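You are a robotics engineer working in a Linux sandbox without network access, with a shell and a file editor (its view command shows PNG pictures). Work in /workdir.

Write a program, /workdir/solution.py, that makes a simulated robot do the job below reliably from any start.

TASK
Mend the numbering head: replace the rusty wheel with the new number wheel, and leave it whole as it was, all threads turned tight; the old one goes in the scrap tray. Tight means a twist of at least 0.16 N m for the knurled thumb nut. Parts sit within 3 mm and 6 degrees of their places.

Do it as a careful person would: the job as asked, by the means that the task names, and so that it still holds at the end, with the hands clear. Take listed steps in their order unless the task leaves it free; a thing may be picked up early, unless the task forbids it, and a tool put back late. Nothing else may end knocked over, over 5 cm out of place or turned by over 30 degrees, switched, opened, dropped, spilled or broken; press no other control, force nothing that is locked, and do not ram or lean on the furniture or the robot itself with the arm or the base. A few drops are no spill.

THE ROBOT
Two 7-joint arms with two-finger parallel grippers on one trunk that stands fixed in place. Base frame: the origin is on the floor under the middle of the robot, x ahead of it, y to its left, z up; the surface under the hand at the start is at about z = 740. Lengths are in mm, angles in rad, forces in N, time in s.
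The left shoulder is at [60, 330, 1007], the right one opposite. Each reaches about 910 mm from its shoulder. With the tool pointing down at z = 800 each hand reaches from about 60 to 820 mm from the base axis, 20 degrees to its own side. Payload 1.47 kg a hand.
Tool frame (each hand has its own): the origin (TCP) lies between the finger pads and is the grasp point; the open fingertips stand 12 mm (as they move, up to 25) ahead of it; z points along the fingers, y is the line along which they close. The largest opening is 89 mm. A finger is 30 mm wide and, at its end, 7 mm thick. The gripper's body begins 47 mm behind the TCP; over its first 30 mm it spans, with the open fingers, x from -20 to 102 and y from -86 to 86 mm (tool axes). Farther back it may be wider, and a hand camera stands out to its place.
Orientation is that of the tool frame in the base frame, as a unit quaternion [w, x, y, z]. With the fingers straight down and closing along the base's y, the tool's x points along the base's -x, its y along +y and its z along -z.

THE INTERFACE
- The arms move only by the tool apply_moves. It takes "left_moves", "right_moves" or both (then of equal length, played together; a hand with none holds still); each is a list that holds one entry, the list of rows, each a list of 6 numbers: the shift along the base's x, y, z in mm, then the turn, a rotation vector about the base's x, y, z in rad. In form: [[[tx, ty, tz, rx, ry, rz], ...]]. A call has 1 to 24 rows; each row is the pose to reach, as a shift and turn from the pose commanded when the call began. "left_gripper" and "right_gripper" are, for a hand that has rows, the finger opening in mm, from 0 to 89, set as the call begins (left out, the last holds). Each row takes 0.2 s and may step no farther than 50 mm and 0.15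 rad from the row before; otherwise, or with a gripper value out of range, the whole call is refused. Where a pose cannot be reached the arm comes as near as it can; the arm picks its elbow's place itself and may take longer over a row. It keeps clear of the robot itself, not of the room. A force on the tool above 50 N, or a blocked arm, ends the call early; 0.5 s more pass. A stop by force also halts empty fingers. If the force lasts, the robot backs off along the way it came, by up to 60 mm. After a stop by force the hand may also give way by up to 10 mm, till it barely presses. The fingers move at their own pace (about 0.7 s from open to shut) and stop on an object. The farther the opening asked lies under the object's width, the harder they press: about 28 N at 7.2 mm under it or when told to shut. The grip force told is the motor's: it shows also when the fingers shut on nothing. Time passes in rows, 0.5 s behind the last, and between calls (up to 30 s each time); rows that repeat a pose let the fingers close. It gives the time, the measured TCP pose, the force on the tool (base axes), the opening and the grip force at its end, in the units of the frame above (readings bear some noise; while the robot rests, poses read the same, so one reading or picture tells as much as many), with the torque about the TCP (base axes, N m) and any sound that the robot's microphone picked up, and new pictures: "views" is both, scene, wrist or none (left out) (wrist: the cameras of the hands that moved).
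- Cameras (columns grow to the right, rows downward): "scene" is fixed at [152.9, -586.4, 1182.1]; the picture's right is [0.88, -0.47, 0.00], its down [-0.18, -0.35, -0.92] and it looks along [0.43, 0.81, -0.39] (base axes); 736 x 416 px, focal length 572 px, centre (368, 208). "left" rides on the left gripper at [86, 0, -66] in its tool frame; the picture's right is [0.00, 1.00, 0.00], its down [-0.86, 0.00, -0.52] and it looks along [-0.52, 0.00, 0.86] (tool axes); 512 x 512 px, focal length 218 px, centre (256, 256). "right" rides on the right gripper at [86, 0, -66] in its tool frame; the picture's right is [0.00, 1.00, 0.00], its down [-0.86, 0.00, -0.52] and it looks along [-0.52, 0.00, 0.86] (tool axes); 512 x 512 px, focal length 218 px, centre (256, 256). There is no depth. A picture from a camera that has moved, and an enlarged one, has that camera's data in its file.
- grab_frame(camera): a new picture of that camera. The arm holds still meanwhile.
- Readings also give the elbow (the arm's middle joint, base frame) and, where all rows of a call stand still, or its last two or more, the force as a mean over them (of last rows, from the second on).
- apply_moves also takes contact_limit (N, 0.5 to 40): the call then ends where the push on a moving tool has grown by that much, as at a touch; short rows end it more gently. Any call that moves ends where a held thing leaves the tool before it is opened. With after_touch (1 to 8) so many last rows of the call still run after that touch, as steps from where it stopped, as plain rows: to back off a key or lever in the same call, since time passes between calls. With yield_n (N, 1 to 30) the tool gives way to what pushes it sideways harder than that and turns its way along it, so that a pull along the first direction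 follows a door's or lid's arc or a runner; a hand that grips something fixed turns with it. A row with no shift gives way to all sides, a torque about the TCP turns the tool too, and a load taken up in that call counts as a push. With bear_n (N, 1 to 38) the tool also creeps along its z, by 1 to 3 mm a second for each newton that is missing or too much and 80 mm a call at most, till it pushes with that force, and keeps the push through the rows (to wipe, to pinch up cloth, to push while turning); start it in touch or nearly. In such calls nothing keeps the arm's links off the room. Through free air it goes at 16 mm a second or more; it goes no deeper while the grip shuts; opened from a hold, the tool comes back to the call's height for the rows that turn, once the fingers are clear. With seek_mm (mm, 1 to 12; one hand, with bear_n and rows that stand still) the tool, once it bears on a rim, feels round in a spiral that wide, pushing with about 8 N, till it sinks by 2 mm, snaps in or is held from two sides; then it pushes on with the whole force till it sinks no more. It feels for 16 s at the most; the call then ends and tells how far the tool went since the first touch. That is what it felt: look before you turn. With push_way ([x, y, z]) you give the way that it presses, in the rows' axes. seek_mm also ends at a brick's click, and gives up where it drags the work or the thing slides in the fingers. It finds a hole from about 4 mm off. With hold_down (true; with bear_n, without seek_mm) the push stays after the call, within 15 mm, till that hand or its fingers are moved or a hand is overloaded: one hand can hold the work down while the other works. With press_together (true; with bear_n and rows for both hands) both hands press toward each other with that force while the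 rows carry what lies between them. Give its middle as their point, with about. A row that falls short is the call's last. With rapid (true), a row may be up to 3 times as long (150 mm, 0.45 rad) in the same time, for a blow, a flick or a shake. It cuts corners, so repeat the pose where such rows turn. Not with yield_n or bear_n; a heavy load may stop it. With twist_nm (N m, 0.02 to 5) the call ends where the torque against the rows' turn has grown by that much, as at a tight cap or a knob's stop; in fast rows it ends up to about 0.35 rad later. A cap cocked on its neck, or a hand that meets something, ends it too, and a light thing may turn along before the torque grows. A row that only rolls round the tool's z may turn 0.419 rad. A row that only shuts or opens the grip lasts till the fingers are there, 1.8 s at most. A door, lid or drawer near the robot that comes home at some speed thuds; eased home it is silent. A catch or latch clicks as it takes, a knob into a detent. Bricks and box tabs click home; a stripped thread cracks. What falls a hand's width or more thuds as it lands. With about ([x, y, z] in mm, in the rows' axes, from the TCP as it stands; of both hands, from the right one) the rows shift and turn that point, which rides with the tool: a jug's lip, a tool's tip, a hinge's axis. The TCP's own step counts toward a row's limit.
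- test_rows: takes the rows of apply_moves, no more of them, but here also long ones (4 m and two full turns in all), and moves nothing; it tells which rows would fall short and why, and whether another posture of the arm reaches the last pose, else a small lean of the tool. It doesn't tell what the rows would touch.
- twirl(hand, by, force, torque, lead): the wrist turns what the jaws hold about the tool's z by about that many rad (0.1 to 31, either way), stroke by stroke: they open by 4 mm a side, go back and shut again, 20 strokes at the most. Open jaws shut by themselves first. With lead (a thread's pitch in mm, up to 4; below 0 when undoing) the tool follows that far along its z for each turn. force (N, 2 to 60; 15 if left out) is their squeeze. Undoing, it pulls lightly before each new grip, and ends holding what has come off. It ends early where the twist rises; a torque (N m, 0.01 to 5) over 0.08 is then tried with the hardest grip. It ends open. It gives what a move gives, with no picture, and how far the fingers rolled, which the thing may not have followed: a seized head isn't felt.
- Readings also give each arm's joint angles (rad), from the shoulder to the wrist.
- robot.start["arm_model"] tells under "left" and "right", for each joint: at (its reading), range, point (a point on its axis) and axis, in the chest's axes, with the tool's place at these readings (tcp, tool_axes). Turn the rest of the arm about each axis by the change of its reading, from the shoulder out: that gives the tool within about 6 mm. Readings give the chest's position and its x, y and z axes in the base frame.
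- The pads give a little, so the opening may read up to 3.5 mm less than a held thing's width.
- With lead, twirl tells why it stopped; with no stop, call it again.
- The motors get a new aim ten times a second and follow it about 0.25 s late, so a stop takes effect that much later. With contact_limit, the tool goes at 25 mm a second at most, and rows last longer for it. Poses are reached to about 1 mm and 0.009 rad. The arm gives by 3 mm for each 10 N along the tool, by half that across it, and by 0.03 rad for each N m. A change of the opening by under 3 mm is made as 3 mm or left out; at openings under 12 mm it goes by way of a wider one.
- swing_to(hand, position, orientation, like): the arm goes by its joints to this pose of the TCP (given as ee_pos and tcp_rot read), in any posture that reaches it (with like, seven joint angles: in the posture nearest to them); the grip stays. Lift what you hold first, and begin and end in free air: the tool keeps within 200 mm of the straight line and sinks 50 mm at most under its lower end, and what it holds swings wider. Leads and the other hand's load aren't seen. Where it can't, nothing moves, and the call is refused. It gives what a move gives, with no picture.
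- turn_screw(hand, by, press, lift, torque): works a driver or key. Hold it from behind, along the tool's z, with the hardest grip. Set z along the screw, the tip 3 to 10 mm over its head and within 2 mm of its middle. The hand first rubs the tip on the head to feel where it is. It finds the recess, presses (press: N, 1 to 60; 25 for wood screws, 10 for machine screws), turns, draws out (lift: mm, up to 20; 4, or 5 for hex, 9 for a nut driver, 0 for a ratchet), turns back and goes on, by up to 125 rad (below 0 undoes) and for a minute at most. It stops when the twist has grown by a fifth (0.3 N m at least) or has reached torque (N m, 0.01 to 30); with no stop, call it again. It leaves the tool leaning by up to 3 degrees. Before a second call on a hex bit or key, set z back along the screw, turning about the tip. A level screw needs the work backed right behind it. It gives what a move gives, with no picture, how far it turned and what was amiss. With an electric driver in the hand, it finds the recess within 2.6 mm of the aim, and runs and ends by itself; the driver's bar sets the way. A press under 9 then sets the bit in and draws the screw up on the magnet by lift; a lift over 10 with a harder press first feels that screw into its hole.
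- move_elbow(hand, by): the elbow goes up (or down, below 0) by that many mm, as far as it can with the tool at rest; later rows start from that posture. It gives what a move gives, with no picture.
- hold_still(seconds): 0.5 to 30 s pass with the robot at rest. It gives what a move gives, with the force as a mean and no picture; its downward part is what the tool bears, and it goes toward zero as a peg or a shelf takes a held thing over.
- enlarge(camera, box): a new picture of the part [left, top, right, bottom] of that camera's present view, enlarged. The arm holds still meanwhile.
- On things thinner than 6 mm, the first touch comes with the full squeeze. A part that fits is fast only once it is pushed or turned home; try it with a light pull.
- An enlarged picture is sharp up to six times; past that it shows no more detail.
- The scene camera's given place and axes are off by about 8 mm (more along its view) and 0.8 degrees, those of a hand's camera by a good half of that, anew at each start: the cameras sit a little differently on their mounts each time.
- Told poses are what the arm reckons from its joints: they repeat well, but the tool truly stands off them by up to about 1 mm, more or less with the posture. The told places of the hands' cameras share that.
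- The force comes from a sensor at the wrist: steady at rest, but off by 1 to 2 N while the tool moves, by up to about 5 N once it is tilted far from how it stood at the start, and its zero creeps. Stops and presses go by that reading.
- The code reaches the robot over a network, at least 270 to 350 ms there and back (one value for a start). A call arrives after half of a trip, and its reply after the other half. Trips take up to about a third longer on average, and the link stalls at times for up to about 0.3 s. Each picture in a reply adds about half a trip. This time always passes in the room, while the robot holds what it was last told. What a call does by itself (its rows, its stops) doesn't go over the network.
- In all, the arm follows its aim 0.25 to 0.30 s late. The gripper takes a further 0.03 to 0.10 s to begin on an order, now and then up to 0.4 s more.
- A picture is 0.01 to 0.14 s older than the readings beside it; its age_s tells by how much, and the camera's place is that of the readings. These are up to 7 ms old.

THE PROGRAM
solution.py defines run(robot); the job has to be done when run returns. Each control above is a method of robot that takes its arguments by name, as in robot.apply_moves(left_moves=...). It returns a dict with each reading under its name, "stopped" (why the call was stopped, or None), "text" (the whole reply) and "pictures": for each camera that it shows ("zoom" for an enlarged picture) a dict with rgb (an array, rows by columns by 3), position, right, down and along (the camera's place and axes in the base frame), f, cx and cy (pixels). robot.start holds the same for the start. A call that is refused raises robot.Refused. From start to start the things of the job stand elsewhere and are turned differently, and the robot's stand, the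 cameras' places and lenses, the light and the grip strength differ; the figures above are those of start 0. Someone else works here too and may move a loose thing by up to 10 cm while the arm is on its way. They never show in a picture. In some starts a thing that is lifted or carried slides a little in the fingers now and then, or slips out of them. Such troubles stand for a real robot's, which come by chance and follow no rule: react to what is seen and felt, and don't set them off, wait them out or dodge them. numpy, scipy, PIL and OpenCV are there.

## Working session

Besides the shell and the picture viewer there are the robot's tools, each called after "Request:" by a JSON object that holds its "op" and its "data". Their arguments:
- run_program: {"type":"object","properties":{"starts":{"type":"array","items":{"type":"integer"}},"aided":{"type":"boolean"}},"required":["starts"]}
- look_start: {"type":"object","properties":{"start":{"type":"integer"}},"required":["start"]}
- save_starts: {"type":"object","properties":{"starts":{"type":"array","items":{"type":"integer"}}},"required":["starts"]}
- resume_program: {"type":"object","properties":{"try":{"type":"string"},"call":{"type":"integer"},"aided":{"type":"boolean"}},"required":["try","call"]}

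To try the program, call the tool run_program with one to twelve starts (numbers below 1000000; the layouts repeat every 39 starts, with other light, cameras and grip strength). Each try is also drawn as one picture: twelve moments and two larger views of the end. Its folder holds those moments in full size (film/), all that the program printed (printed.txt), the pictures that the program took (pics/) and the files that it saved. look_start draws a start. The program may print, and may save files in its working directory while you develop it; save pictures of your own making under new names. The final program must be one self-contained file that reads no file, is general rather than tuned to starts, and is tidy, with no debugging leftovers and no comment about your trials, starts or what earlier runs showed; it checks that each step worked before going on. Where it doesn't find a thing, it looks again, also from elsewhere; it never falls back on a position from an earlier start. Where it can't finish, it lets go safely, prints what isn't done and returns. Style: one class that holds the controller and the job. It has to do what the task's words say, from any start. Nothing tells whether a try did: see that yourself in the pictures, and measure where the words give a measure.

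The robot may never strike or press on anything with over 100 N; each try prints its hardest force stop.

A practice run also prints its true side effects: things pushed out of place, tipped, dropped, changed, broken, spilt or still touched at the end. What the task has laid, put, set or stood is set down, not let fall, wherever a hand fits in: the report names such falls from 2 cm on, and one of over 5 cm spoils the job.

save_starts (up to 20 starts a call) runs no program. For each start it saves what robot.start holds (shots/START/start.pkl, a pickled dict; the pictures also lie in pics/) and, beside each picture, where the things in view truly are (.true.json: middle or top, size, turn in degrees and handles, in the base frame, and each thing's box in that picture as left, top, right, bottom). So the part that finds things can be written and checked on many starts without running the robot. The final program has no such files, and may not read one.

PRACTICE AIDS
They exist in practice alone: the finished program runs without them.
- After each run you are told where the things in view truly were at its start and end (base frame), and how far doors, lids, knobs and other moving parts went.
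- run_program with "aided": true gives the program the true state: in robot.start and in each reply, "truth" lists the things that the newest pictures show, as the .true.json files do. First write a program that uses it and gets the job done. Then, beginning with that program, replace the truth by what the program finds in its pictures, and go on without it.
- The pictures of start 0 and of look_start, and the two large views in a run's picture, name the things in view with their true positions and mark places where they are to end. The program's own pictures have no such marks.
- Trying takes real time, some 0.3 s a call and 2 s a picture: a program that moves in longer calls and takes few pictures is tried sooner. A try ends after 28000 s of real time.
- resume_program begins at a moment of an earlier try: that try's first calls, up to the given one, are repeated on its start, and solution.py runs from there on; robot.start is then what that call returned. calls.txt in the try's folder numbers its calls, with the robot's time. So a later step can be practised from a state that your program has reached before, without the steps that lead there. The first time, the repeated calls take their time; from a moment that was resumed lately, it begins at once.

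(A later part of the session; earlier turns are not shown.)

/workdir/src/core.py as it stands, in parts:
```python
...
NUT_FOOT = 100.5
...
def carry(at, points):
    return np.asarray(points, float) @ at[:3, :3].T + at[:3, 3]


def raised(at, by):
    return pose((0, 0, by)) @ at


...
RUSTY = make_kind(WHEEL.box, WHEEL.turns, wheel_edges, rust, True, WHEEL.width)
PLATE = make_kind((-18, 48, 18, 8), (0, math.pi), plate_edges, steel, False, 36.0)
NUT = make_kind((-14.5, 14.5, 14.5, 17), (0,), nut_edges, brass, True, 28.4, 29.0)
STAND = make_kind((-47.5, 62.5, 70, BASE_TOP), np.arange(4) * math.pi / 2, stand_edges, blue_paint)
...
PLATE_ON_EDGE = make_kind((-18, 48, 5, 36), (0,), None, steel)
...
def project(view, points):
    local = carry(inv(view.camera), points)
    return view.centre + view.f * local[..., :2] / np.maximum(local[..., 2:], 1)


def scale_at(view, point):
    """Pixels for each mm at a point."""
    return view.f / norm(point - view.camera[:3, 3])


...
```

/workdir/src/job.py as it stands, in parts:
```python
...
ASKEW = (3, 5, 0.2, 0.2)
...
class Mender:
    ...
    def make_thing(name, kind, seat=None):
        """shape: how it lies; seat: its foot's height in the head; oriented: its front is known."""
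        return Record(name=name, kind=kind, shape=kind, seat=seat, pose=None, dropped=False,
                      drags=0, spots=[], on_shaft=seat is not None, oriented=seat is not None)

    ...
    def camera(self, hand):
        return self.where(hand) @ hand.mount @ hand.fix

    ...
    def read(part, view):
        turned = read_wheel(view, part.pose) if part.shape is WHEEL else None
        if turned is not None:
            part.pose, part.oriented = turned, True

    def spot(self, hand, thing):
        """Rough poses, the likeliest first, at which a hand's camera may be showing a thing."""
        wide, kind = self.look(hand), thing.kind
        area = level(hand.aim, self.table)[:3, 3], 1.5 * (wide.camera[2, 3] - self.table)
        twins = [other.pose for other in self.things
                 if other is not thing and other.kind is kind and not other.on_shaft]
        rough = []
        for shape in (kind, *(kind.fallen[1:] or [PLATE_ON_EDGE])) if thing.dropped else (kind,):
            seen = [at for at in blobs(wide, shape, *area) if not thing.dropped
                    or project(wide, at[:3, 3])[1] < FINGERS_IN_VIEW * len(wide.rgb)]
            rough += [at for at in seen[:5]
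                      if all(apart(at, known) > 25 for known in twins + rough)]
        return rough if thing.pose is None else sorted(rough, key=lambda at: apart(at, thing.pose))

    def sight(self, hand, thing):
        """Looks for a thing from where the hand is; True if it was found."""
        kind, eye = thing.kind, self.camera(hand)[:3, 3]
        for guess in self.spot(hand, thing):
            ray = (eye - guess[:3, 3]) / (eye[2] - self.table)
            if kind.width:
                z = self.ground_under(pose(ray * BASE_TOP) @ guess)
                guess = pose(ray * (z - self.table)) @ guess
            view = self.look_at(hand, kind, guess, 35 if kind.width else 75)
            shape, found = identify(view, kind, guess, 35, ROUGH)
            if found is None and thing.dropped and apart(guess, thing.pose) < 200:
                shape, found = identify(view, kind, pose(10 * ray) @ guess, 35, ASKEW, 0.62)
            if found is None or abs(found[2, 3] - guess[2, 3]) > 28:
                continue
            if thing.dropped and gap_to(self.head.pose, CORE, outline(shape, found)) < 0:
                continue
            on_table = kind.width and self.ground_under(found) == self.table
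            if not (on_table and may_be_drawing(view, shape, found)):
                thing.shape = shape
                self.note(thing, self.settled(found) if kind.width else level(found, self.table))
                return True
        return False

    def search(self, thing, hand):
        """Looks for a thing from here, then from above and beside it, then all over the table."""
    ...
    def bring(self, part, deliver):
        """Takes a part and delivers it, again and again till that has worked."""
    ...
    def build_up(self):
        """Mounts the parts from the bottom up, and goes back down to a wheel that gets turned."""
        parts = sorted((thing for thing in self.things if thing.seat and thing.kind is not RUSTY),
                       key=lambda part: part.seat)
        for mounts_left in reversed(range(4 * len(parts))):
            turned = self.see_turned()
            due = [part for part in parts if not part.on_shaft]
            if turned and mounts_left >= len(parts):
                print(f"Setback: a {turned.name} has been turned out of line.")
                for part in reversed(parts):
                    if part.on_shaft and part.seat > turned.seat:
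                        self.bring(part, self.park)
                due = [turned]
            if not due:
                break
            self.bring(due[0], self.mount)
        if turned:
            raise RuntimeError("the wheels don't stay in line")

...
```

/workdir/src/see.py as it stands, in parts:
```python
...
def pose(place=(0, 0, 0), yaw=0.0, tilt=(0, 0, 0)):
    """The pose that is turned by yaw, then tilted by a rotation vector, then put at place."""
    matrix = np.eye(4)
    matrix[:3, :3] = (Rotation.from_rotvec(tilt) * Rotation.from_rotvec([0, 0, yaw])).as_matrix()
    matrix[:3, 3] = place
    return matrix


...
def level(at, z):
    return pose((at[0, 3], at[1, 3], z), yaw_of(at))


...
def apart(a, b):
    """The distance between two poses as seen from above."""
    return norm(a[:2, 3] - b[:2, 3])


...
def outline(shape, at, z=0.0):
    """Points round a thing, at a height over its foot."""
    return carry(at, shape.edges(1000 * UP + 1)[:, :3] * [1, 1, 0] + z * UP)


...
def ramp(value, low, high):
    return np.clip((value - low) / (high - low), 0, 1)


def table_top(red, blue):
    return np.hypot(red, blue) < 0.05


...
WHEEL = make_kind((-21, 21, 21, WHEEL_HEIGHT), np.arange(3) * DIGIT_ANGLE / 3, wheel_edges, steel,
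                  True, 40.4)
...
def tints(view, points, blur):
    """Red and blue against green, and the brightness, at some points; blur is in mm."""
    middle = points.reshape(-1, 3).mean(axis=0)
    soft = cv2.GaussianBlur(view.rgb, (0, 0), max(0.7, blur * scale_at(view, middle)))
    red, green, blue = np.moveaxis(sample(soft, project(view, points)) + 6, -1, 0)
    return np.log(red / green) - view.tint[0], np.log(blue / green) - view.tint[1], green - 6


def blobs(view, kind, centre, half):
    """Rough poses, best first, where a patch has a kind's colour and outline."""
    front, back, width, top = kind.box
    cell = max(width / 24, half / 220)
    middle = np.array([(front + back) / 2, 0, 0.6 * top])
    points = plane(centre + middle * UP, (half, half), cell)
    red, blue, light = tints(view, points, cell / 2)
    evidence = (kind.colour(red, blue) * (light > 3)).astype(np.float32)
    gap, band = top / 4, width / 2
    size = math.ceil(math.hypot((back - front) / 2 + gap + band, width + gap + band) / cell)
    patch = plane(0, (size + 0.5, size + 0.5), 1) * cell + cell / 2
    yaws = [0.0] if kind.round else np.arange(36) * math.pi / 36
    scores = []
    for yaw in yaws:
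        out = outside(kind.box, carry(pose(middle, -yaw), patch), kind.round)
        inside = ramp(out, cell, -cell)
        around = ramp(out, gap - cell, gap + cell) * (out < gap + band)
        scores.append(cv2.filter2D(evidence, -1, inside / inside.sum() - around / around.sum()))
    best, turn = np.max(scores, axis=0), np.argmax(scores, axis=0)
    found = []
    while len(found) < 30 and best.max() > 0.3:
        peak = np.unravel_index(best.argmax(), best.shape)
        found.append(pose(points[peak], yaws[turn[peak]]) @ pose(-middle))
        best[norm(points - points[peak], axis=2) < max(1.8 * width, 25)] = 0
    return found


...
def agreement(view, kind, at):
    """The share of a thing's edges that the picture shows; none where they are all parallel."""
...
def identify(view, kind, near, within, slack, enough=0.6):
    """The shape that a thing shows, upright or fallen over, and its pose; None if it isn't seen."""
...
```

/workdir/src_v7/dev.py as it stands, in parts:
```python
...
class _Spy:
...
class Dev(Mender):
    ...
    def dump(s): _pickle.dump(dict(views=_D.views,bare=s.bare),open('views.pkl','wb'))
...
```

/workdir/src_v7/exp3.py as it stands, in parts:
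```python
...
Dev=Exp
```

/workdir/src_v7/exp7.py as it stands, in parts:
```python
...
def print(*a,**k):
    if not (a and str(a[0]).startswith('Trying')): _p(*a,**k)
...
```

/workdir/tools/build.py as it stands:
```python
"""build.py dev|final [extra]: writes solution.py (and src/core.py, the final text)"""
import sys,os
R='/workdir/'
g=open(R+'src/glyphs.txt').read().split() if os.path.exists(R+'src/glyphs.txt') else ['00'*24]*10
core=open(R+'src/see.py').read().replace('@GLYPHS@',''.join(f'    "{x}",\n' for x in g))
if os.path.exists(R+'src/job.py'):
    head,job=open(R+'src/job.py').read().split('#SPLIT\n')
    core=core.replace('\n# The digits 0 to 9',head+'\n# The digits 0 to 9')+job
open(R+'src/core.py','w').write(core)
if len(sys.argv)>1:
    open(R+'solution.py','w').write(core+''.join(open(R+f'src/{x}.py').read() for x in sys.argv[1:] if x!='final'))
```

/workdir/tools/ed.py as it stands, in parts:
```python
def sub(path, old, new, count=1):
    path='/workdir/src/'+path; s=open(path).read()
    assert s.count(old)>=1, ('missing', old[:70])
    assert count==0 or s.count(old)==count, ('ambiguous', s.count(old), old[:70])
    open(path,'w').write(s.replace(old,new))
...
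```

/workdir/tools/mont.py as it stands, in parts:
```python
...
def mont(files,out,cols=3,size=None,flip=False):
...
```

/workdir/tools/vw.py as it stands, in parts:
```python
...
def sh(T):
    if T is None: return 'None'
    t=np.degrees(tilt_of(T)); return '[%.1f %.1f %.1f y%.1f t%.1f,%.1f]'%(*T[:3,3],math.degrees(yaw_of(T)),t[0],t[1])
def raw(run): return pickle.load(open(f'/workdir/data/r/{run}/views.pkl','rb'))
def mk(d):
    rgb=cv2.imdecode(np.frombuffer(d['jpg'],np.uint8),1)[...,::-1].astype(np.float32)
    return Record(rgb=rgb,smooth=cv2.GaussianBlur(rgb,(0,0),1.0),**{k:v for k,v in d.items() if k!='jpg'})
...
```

```bash
cd /workdir && grep -A600 '!! the new wheel' data/r/055_0/log.txt | grep -v -E "q0\.[0-5][0-9] n[0-9]+ None|look_at" | sed -e 's/build_up>//g; s/find>find/find/; s/aim\[[^]]*\] F\[[^]]*\] M.*//' | cut -c1-110 | tail -28; cd tools; python3 - <<'E'
from vw import *
R=raw('055_0')['views']; ims=[]
for i,d in enumerate(R):
    if i<40: continue
    v=mk(d); p=project(v,np.array([476,3,758.])); n=len(v.rgb)
    if (p>0).all() and (p<n).all() and carry(inv(v.camera),[476,3,758.])[2]>0:
        im=np.ascontiguousarray(v.rgb.astype(np.uint8)); cv2.circle(im,tuple(int(x) for x in p),int(32*scale_at(v,np.array([476,3,758.]))),(255,0,255),2)
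        cv2.putText(im,f'{i}',(5,35),0,1.2,(255,255,0),2); ims.append(im)
print(len(ims)); mont(ims[:12],'/workdir/view/lost.png',4,330)
E
```

```text
237   LOOK p91 l find>search>sight>spot
    FIT p94 WHEEL q0.81 n42 [477.2 80.9 796.3 y3.3 t0.3,-0.2]
    FIT p94 WHEEL2 q0.67 n42 None
244 862s l find>search>cross [429.0 520.7 1039.6 y52.4 t0.1,0.1] 
245   LOOK p98 l find>search>sight>spot
251 897s l find>search>cross [520.5 200.5 1039.8 y95.4 t-0.3,0.2] 
252   LOOK p104 l find>search>sight>spot
    FIT p107 WHEEL q0.74 n42 [478.1 80.1 796.3 y3.1 t-0.1,0.4]
    FIT p107 WHEEL2 q0.62 n42 None
258 936s l find>search>rest>cross [440.8 458.5 1079.6 y55.5 t-0.1,0.1] 
259 939s r find>search>cross [560.2 -120.1 1039.8 y-8.3 t0.1,0.1] 
260   LOOK p110 r find>search>sight>spot
    FIT p111 WHEEL q0.77 n42 [476.4 80.2 796.5 y3.3 t0.1,0.0]
268 990s r find>search>cross [620.2 -380.1 1040.4 y-30.3 t0.3,0.1] 
269   LOOK p118 r find>search>sight>spot
278 1031s r find>search>cross [419.5 0.9 1040.3 y0.1 t-0.2,-0.1] 
279   LOOK p127 r find>search>sight>spot
    FIT p129 WHEEL q0.82 n42 [476.7 81.2 795.8 y39.5 t0.2,-0.2]
    FIT p129 WHEEL2 q0.66 n42 None
286 1096s r find>search>cross [429.3 -520.8 1039.6 y-52.5 t-0.1,0.1] 
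287   LOOK p134 r find>search>sight>spot
295 1130s r find>search>cross [520.6 -199.9 1039.3 y-95.8 t-0.3,0.2] 
296   LOOK p142 r find>search>sight>spot
    FIT p148 WHEEL1 q0.61 n98 [795.7 -114.5 740.3 y-91.2 t1.5,0.5]
== find None
    BEST l [795.7 -114.5 765.3 y-91.2 t0.0,0.0] inf
303 1160s r withdraw>rest>cross [441.1 -458.9 1079.8 y-55.7 t0.1,-0.2] 
real 2009
10
```

View /workdir/view/lost.png

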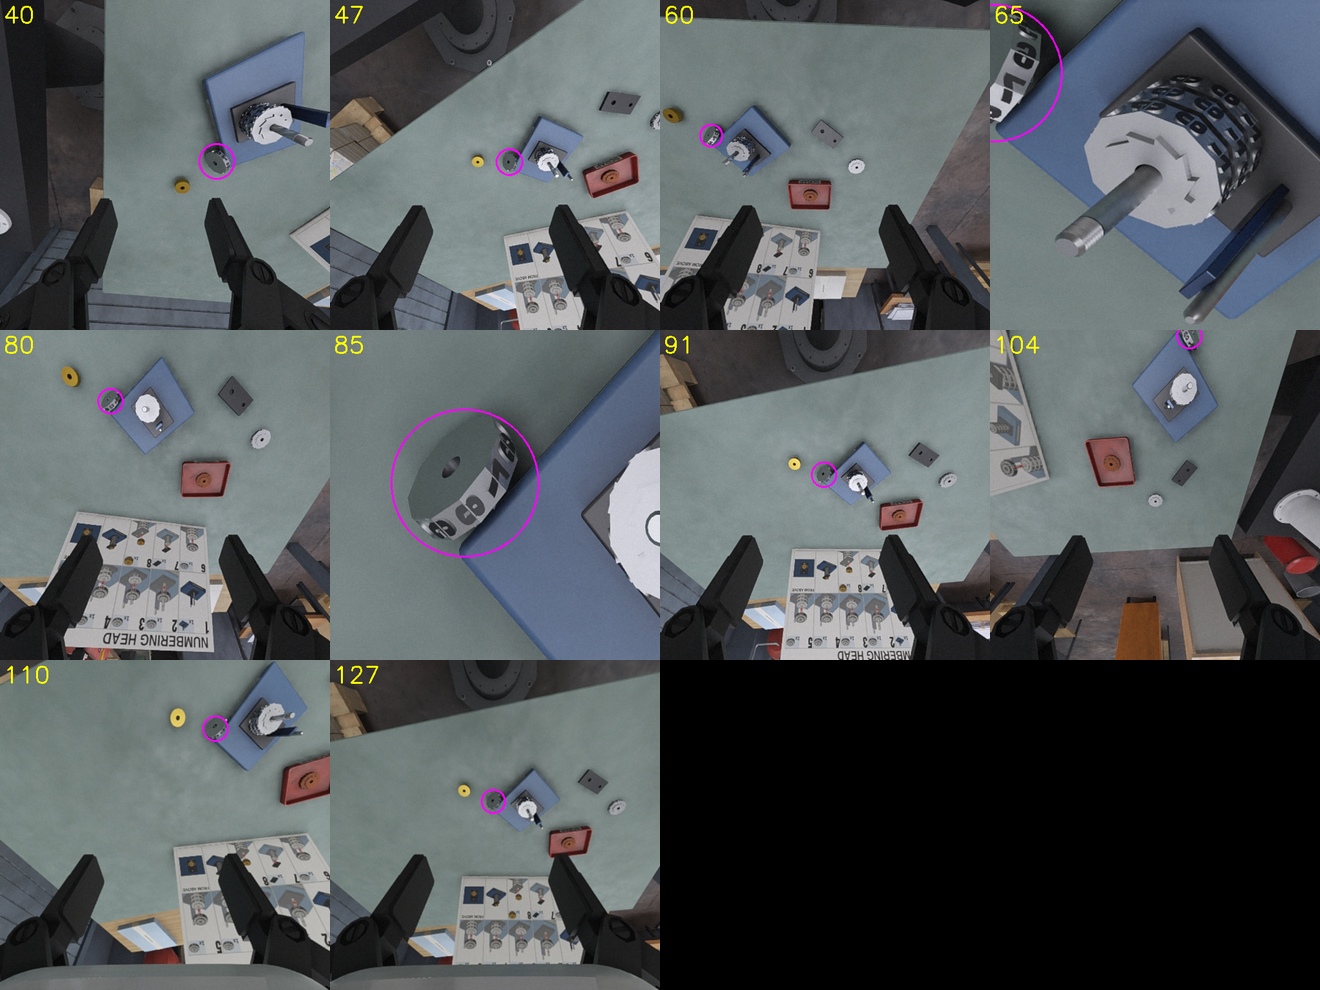

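```bash
cd /workdir && sed -n '/^def outside/,/^def leaning/p;/^def gap_to/,/^def make_view/p' src/see.py | grep -v '^$'; cd tools; python3 - <<'E'
from vw import *
import time
R=raw('055_0')['views']; P=pose((476,3,740))
for i in (40,47,60,80,91,110,127):
    v=mk(R[i]); area=level(R[i]['hand'],740)[:3,3],1.5*(v.camera[2,3]-740)
    print(i,[(len(b),[(k,round(apart(a,P))) for k,a in enumerate(b) if apart(a,P)<40]) for b in (blobs(v,s,*area) for s in (WHEEL,WHEEL.fallen[1]))],
      'face',np.array(tints(v,np.array([[[474,-2,762.]]]),2)).ravel(),'table',np.array(tints(v,np.array([[[450,-35,740.]]]),2)).ravel())
v=mk(R[85]); g=R[85]['fits'][0][1][0]; eye=v.camera[:3,3]; ray=(eye-g[:3,3])/(eye[2]-740); t=time.time()
s,f=identify(v,WHEEL,pose(10*ray)@g,35,ASKEW,.62); print(sh(g),s.quarters,sh(f),f is not None and agreement(v,s,f),time.time()-t)
E
```

```text
def outside(box, points, is_round=False):
    """How far points lie outside a box's outline, seen from above; below 0 within it."""
    front, back, half, _ = box
    x, y = abs(points[..., 0] - (front + back) / 2), abs(points[..., 1])
    return np.hypot(x, y) - half if is_round else np.maximum(x - (back - front) / 2, y - half)
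def outline(shape, at, z=0.0):
    """Points round a thing, at a height over its foot."""
    return carry(at, shape.edges(1000 * UP + 1)[:, :3] * [1, 1, 0] + z * UP)
def leaning(corner, lean):
def gap_to(at, shape, points):
    """How near some points come to a thing, of a tray only to its walls; below 0 within it."""
    points = carry(inv(at), points)
    beside = outside(shape.box, points, shape.round)
    if shape is TRAY:
        beside = abs(beside + 2) - 3
    return np.maximum(beside, points[:, 2] - shape.box[3] + 2).min()
def ramp(value, low, high):
    return np.clip((value - low) / (high - low), 0, 1)
def table_top(red, blue):
    return np.hypot(red, blue) < 0.05
def steel(red, blue):
    return ramp(np.hypot(red - 0.1, blue - 0.055), 0.09, 0.04)
def rust(red, blue):
    return ramp(red, 0.25, 0.4) * ramp(blue, -0.07, -0.15)
def brass(red, blue):
    return ramp(-blue - red, 0.15, 0.35)
def blue_paint(red, blue):
    return ramp(blue - red, 0.12, 0.22)
def red_paint(red, blue):
    return ramp(red, 0.2, 0.32) * ramp(blue, -0.18, -0.1)
def make_kind(box, turns, edges, colour, is_round=False, width=None, grip_height=25.5):
    """A kind of thing: its box (front, back, half width, top), the turns that are tried for it,
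    its edge model, and how well a tint (red and blue, against the table's) suits it."""
    return Record(box=box, turns=turns, edges=edges, colour=colour, round=is_round, width=width,
                  grip_height=grip_height, quarters=0, fallen=[])
def make_fallen(kind, all_edges, quarters):
    """The shape of a round part that lies on its rim (one quarter turn) or on its top (two)."""
    radius, top = kind.box[2:]
    box = (-top / 2, top / 2, radius, 2 * radius - 1) if quarters == 1 else kind.box
    lie = pose(box[3] / 2 * UP, tilt=(0, quarters * math.pi / 2, 0)) @ pose(-top / 2 * UP)
    def edges(eye):
        own = all_edges(carry(inv(lie), eye))
        laid = np.c_[carry(lie, own[:, :3]), own[:, 3:6] @ lie[:3, :3].T, own[:, 6]]
        return laid[laid[:, 2] > 4]
    shape = make_kind(box, kind.turns, edges, kind.colour, quarters == 2, kind.width)
    shape.quarters = quarters
    if quarters == 1:
        shape.turns, shape.width = np.arange(48) * math.tau / 48, box[3]
    return shape
WHEEL = make_kind((-21, 21, 21, WHEEL_HEIGHT), np.arange(3) * DIGIT_ANGLE / 3, wheel_edges, steel,
                  True, 40.4)
RUSTY = make_kind(WHEEL.box, WHEEL.turns, wheel_edges, rust, True, WHEEL.width)
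PLATE = make_kind((-18, 48, 18, 8), (0, math.pi), plate_edges, steel, False, 36.0)
NUT = make_kind((-14.5, 14.5, 14.5, 17), (0,), nut_edges, brass, True, 28.4, 29.0)
STAND = make_kind((-47.5, 62.5, 70, BASE_TOP), np.arange(4) * math.pi / 2, stand_edges, blue_paint)
HEAD = make_kind(STAND.box, STAND.turns, head_edges, blue_paint)
COLUMN = make_kind((-26, 48, 26, SHAFT_TIP), (0,), None, steel)
PLATE_ON_EDGE = make_kind((-18, 48, 5, 36), (0,), None, steel)
CORE = make_kind((-16, 16, 16, SHAFT_TIP), (0,), None, steel, True)
TRAY = make_kind((-50, 50, 60, 22), (0,), None, red_paint)
WHEEL.fallen, RUSTY.fallen, NUT.fallen = (
    [make_fallen(kind, edges, quarters) for quarters in (2, 1)]
    for kind, edges in ((WHEEL, all_wheel_edges), (RUSTY, all_wheel_edges), (NUT, all_nut_edges)))
# ---------------------------------------------------------------- seeing
def make_view(picture, camera, tint):
40 [(17, []), (30, [(15, 11)])] face [-0.01  0.01 59.93] table [ -0.01  -0.   133.01]
47 [(25, []), (30, [])] face [-0.    0.03 59.84] table [ -0.     0.   142.96]
60 [(26, []), (30, [(9, 9)])] face [-0.02 -0.01 73.48] table [  0.   -0.  126.9]
80 [(24, []), (30, [(8, 8)])] face [-0.01  0.02 76.63] table [  0.01   0.01 130.32]
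91 [(24, []), (30, [])] face [ 0.01  0.01 63.84] table [ -0.01  -0.   137.66]
110 [(18, []), (30, [])] face [ 0.    0.02 72.31] table [ -0.     0.01 127.35]
127 [(29, []), (30, [])] face [-0.    0.02 58.94] table [ -0.01   0.   120.79]
[477.4 17.8 764.8 y50.0 t0.0,0.0] 0 None False 5.08435845375061
```

```bash
cd /workdir && cp -r src src_v8 && python3 - <<'E'
import sys; sys.path.insert(0,'tools')
from ed import sub
sub('see.py','''def blobs(view, kind, centre, half):
    """Rough poses, best first, where a patch has a kind's colour and outline."""''','''def blobs(view, kind, centre, half, mirrors=False):
    """Rough poses, best first, where a patch has a kind's colour and outline.

    mirrors: a dark image of the table counts too, as leaning steel shows it.
    """''')
sub('see.py','''    gap, band = top / 4, width / 2
''','''    if mirrors and table_top(red, blue).any():
        usual = np.percentile(light[table_top(red, blue)], 70)
        evidence += table_top(red, blue) * (light > 3) * ramp(light, 0.75 * usual, 0.6 * usual - 1)
    gap, band = top / 4, width / 2
''')
E
python3 tools/build.py; cd tools; python3 - <<'E'
from vw import *
import time
R=raw('055_0')['views']; P=pose((476,3,740))
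for i in (40,47,60,80,91,110,127):
    v=mk(R[i]); area=level(R[i]['hand'],740)[:3,3],1.5*(v.camera[2,3]-740)
    print(i,[(len(b),[(k,round(apart(a,P))) for k,a in enumerate(b) if apart(a,P)<150]) for b in (blobs(v,s,*area,True) for s in (WHEEL,))])
v=mk(R[85]); g=R[85]['fits'][0][1][0]; eye=v.camera[:3,3]; ray=(eye-g[:3,3])/(eye[2]-g[2,3])
for dz in (-15,-10,0):
    s,f=identify(v,WHEEL,pose(dz*ray)@g,35,ASKEW,.62); print(dz,s.quarters,sh(f),f is not None and agreement(v,s,f))
for i in (40,47,60,80):
    w=mk(R[i]); area=level(R[i]['hand'],740)[:3,3],1.5*(w.camera[2,3]-740)
    g=min(blobs(w,WHEEL,*area,True),key=lambda a:apart(a,P)); e=w.camera[:3,3]; g=pose(10*(e-g[:3,3])/(e[2]-740))@g
    s,f=identify(v,WHEEL,g,35,ASKEW,.62); print(i,sh(g),s.quarters,sh(f),f is not None and agreement(v,s,f))
E
```

```text
40 [(17, [(0, 118), (2, 6), (3, 87), (5, 114), (13, 138)])]
47 [(23, [(1, 3), (2, 95), (17, 122)])]
60 [(27, [(2, 57), (3, 103), (13, 14)])]
80 [(21, [(5, 68), (6, 3), (12, 105)])]
91 [(25, [(2, 2), (6, 110)])]
110 [(17, [(0, 2), (2, 113), (8, 109)])]
127 [(26, [(2, 0), (9, 111), (18, 74)])]
-15 0 None False
-10 0 None False
0 0 None False
40 [466.3 10.7 750.0 y0.0 t0.0,0.0] 0 None False
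47 [473.4 3.1 750.0 y0.0 t0.0,0.0] 2 [479.3 5.9 753.4 y6.6 t38.4,-41.3] 0.8482142857142857
60 [480.1 -0.4 750.0 y0.0 t0.0,0.0] 0 None False
80 [473.0 6.0 750.0 y0.0 t0.0,0.0] 0 None False
```

```bash
cd /workdir && python3 - <<'E'
import sys; sys.path.insert(0,'tools')
from ed import sub
sub('job.py','''        rough = []
        for shape in (kind, *(kind.fallen[1:] or [PLATE_ON_EDGE])) if thing.dropped else (kind,):
            seen = [at for at in blobs(wide, shape, *area) if not thing.dropped
''','''        rough, guises = [], [(kind, False)]
        if thing.dropped:
            guises += [(PLATE_ON_EDGE if kind is PLATE else kind.fallen[1], False), (kind, True)]
        for shape, mirrors in guises:
            seen = [at for at in blobs(wide, shape, *area, mirrors) if not thing.dropped
''')
sub('job.py','''            if found is None and thing.dropped and apart(guess, thing.pose) < 200:
''','''            if found is None and thing.dropped and (apart(guess, thing.pose) < 200
                                                    or apart(guess, self.head.pose) < 130):
''')
E
grep -E "== (CAL|TABLE)" data/r/055_0/log.txt; cat src/exp3.py | head -50
cat > src/exp13.py <<'E'

def run(robot):
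    """resume 055_start0 at call 165: new wheel has just slipped"""
    _D.log=open('log.txt','w',buffering=1); spy=_Spy(robot)
    pics={n:robot.grab_frame(camera=n)['pictures'][n] for n in('left','right')}
    spy.start=dict(robot.start,pictures=pics,arm_model={n:dict(point=[[60,y,0]]) for n,y in(('left',330),('right',-330))})
    m=Dev(spy); S=_pickle.loads(bytes.fromhex('@STATE@'))
    m.bare=np.unpackbits(S['bare'])[:m.ground[...,0].size].reshape(m.ground.shape[:2])>0; m.table=S['table']; m.worker=m.hands[S['worker']]
    for h in m.hands: h.fix=inv(h.mount)@S[h.name][0]; h.tint=S[h.name][1]
    m.head.kind=STAND; m.head.pose=pose((477.5,81,m.table),math.radians(47)); m.tray.pose=pose((618,239,m.table),math.radians(9))
    m.new.seat=68; m.new.dropped=True; m.new.pose=pose((380,-4,879))
    def add(name,kind,seat,at=None):
        p=m.make_thing(name,kind,seat); p.pose=raised(m.head.pose,seat) if at is None else at; p.on_shaft=at is None; m.things.append(p)
    add('thumb nut',NUT,NUT_FOOT,pose((448,-71,m.table))); add('end plate',PLATE,92,pose((424,240,m.table),math.radians(63)))
    add('number wheel',WHEEL,80,pose((500,343,m.table))); add('rusty wheel',RUSTY,68,pose((621,240,m.table+4)))
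    for z in(32,44,56): add('number wheel',WHEEL,z)
    try: m.bring(m.new,m.mount)
    finally: m.dump(); print(_D.events)
E
cd tools; python3 - <<'E'
from vw import *
import re
D=raw('055_0'); L=open('/workdir/data/r/055_0/log.txt').read()
S=dict(bare=np.packbits(D['bare']),table=float(re.search(r'TABLE (\S+)',L).group(1)),worker=int('CAL True 4 right' in L))
for n in('left','right'):
    i=int(re.findall(r'LOOK p(\d+) '+n[0],L)[-1]); d=D['views'][i]; S[n]=(inv(d['hand'])@d['camera'],d['tint'])
s=open('/workdir/src/exp13.py').read().replace('@STATE@',pickle.dumps(S).hex()); open('/workdir/src/exp13x.py','w').write(s)
E
cd ..; python3 tools/build.py dev exp13x
```

```text
== CAL True 4 left ['[2.1 -5.6 9.2 y0.2 t-0.2,0.3]', '[2.0 1.7 6.4 y0.2 t0.1,0.4]'] [477.9 81.0 740.0 y0.0 t0.0,0.0]
== TABLE 739.80

class Exp(Dev):
    """drops parts round the head and the tray"""
    def true(s,part):
        for cam in ('scene','left','right'):
            for t in s.robot.grab_frame(camera=cam).get('truth',[]):
                if 'centre' in t and t['name'][:3]==part.name.replace('thumb','knurl')[:3]:
                    c=carry(inv((s.tray if part.kind is RUSTY else s.head).pose),t['centre']); return '%.0f,%.0f,%.0f/%.0f'%(*c,t['tilt'])
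    def got(s,hand):
        part=hand.part
        if hand is s.worker and s.see_held(hand) and s.is_square(part,hand.grip): return True
        s.park(hand); return False
    def drop(s,hand,rng):
        part=hand.part; a=rng.uniform(0,math.tau); r=rng.uniform(15,95); c=s.head.pose
        if part.kind is RUSTY: c,r=s.tray.pose,rng.uniform(35,75)
        at=s.with_wrist(hand,c@pose((r*math.cos(a),r*math.sin(a),TRAVEL_HEIGHT)),rng.uniform(-2.7,2.7))
        if rng.random()<0.5: at=pose(at[:3,3],yaw_of(s.head.pose))
        try:
            s.travel(hand,at); at=hand.aim; hand.part=None; part.dropped=True
            if rng.random()<0.5: s.go(hand,s.within_reach(hand,pose((*rng.uniform(-70,70,2),0))@at),opening=part.kind.width+15)
            else: s.wait(hand,part.kind.width+15)
            part.on_shaft=apart(part.pose,s.head.pose)<40; s.wait(hand,rows=4)
        except InterruptedError: pass
        t=s.true(part); _log('== DROP',part.name,t); _D.events.clear(); s.blocked.clear(); part.drags=0; print(t,end=' ')
    def series(s,part,n,rng):
        print(part.name[:3],end=': ')
        try:
            for k in range(n):
                if part.kind is RUSTY:
                    s.in_tray=lambda p:False; s.bring(part,lambda h:s.drop(h,rng) or True); del s.in_tray; s.bring(part,s.scrap); print('>',s.true(part),end=' ')
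                else:
                    if k==0: s.bring(part,s.got)
                    s.drop(s.worker,rng); s.bring(part,s.got)
                print(f'ok{len(_D.events) or ""};',end=' ')
            if part.kind is not RUSTY: s.bring(part,s.park)
        except RuntimeError as e:
            print('FAIL',_D.calls,str(e)[-22:]); _log('== FAIL',e); vars(s).pop('in_tray',0)
            for h in s.hands: s.withdraw(h)
    def mend(s):
        s.survey(); s.calibrate(); s.feel_height(); rng=np.random.default_rng(int(s.head.pose[0,3]*1000))
        nut,plate,top,rusty=s.list_parts()
        s.series(nut,4,rng); s.bring(plate,s.park); s.bring(top,s.park); s.series(rusty,3,rng); s.series(s.new,5,rng)
        print(); _D.events.clear(); s.to_do=[]; raise RuntimeError('end')
Dev=Exp
```

Request:
{"op": "resume_program", "data": {"try": "055_start0", "call": 165}}

```text
start 0: the program ran to its end; ended at 504 s after 91 calls; force stops 0; side effects: none; picture: runs/056_start0/film.png
truly, at the start (base frame, mm): numbering head stand middle [483.0, 87.0, 796.0], turned -43.0 degrees; number wheel middle [478.0, 81.0, 778.0], turned -43.0 degrees; number wheel middle [478.0, 81.0, 790.0], turned -43.0 degrees; number wheel middle [478.0, 81.0, 802.0], turned -43.0 degrees; new number wheel middle [629.0, -140.0, 746.0], turned 157.0 degrees; number wheel middle [478.0, 81.0, 826.0], turned -43.0 degrees; end plate middle [488.0, 92.0, 836.0], turned -43.0 degrees; knurled thumb nut middle [478.0, 81.0, 849.0], turned -43.0 degrees; rusty wheel middle [478.0, 81.0, 814.0], turned -43.0 degrees; scrap top [618.0, 239.0, 744.0], turned -81.0 degrees; scrap tray middle [618.0, 239.0, 751.0], turned -81.0 degrees
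truly, at the end (base frame, mm): numbering head stand middle [483.0, 87.0, 796.0], turned -43.0 degrees; number wheel middle [478.0, 81.0, 778.0], turned -51.0 degrees; number wheel middle [478.0, 81.0, 790.0], turned -51.0 degrees; number wheel middle [478.0, 81.0, 802.0], turned -51.0 degrees; new number wheel middle [478.0, 81.0, 814.0], turned -43.0 degrees; number wheel middle [500.0, 343.0, 746.0], turned -10.0 degrees; end plate middle [431.0, 253.0, 744.0], turned -27.0 degrees; knurled thumb nut middle [448.0, -71.0, 748.0], turned 3.0 degrees; rusty wheel middle [621.0, 240.0, 750.0], turned -98.0 degrees; scrap top [618.0, 239.0, 744.0], turned -81.0 degrees; scrap tray middle [618.0, 239.0, 751.0], turned -81.0 degrees; numbering head leaflet middle [883.0, 88.0, 873.0], turned -91.0 degrees
Setback: the new wheel slipped from the fingers.
['345s UP2', '383s the new wheel slipped from the fingers', '404s UP2']
```

```bash
cd /workdir && python3 tools/build.py final && python3 tools/lint.py | tail -1; awk 'length>100' solution.py | wc -l
n=$(grep -n "RIM -12.7" data/r/055_12/log.txt | head -1 | cut -d: -f1); sed -n "$((n-26)),$((n-8))p" data/r/055_12/log.txt | grep -v LOOK | sed -e 's/build_up>//g; s/mount>mount/m/; s/ j[-0-9].*[0-9] / /' | cut -c1-170
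```

```text
undefined []
0
    FIT p102 PLATE q0.77 n14 [427.6 -173.1 877.9 y-76.9 t-1.0,-0.1]
335 636s r m>cross [549.9 -67.0 905.6 y-73.3 t0.8,-0.0] aim[-0.2 -0.3 -0.3] F[-0.2  0.4 -1.2] M-0.01 o36.0 
    FIT p103 STAND q0.82 n7 [545.7 -53.8 739.6 y-72.5 t-0.1,-0.0]
    FIT p104 PLATE q0.80 n14 [545.8 -53.4 877.2 y-72.8 t-0.2,-0.2]
338 638s r m [549.9 -66.7 885.9 y-72.9 t0.8,-0.0] aim[ 0.  -0.5 -0.3] F[ 0.2  0.1 -0.8] M-0.02 o36.0 
339 640s r m>slide_on [550.3 -67.4 866.4 y-72.9 t0.9,0.1] aim[-0.4  0.2  0. ] F[-0.5 -0.6  0.1] M-0.02 o36.0 CONTACT
340 645s r m>slide_on>wobble>move_part [550.7 -67.4 864.6 y-73.2 t0.9,0.2] aim[-0.8  0.2  0.3] F[-0.3 -2.6 -1.3] M0.0 o36.0 
341 646s r m>slide_on [550.3 -67.5 858.0 y-73.2 t1.0,0.1] aim[-0.4  0.3 -1.2] F[ 0.2 -2.4  1. ] M-0.01 o36.0 
342 648s r m>let_go>wait [549.9 -66.8 856.9 y-73.2 t1.0,0.1] aim[ 0.  -0.4 -0.1] F[-0.1 -0.5 -0.1] M-0.02 o51.3 
343 649s r m>see_on_shaft>cross>rise [549.4 -67.4 904.3 y-73.1 t0.9,0.3] aim[0.5 0.2 0.6] F[0.2 0.4 0.1] M-0.02 o51.3 
344 650s r m>see_on_shaft>cross [546.2 -53.8 905.0 y-72.6 t0.3,0.2] aim[-0.5  0.1  0.1] F[0.2 0.5 0.5] M-0.01 o56.4 
    FIT p105 STAND q0.80 n7 [545.7 -53.8 740.0 y-72.5 t-0.1,-0.1]
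    FIT p106 PLATE q0.79 n42 [545.9 -53.3 831.6 y-72.7 t0.4,0.1]
== mount True
```

```bash
cd /workdir && python3 - <<'E'
import sys; sys.path.insert(0,'tools')
from ed import sub
sub('job.py','Setback: a {turned.name} has','Setback: the {turned.name} has')
E
python3 tools/build.py final && python3 tools/lint.py | tail -1; awk 'length>100' solution.py | wc -l; grep -n -E "open\(|pickle|_log|Dev|truth" solution.py | wc -l; cp solution.py final_f.py; rm -rf src_v9; cp -r src src_v9
```

```text
undefined []
0
0
```

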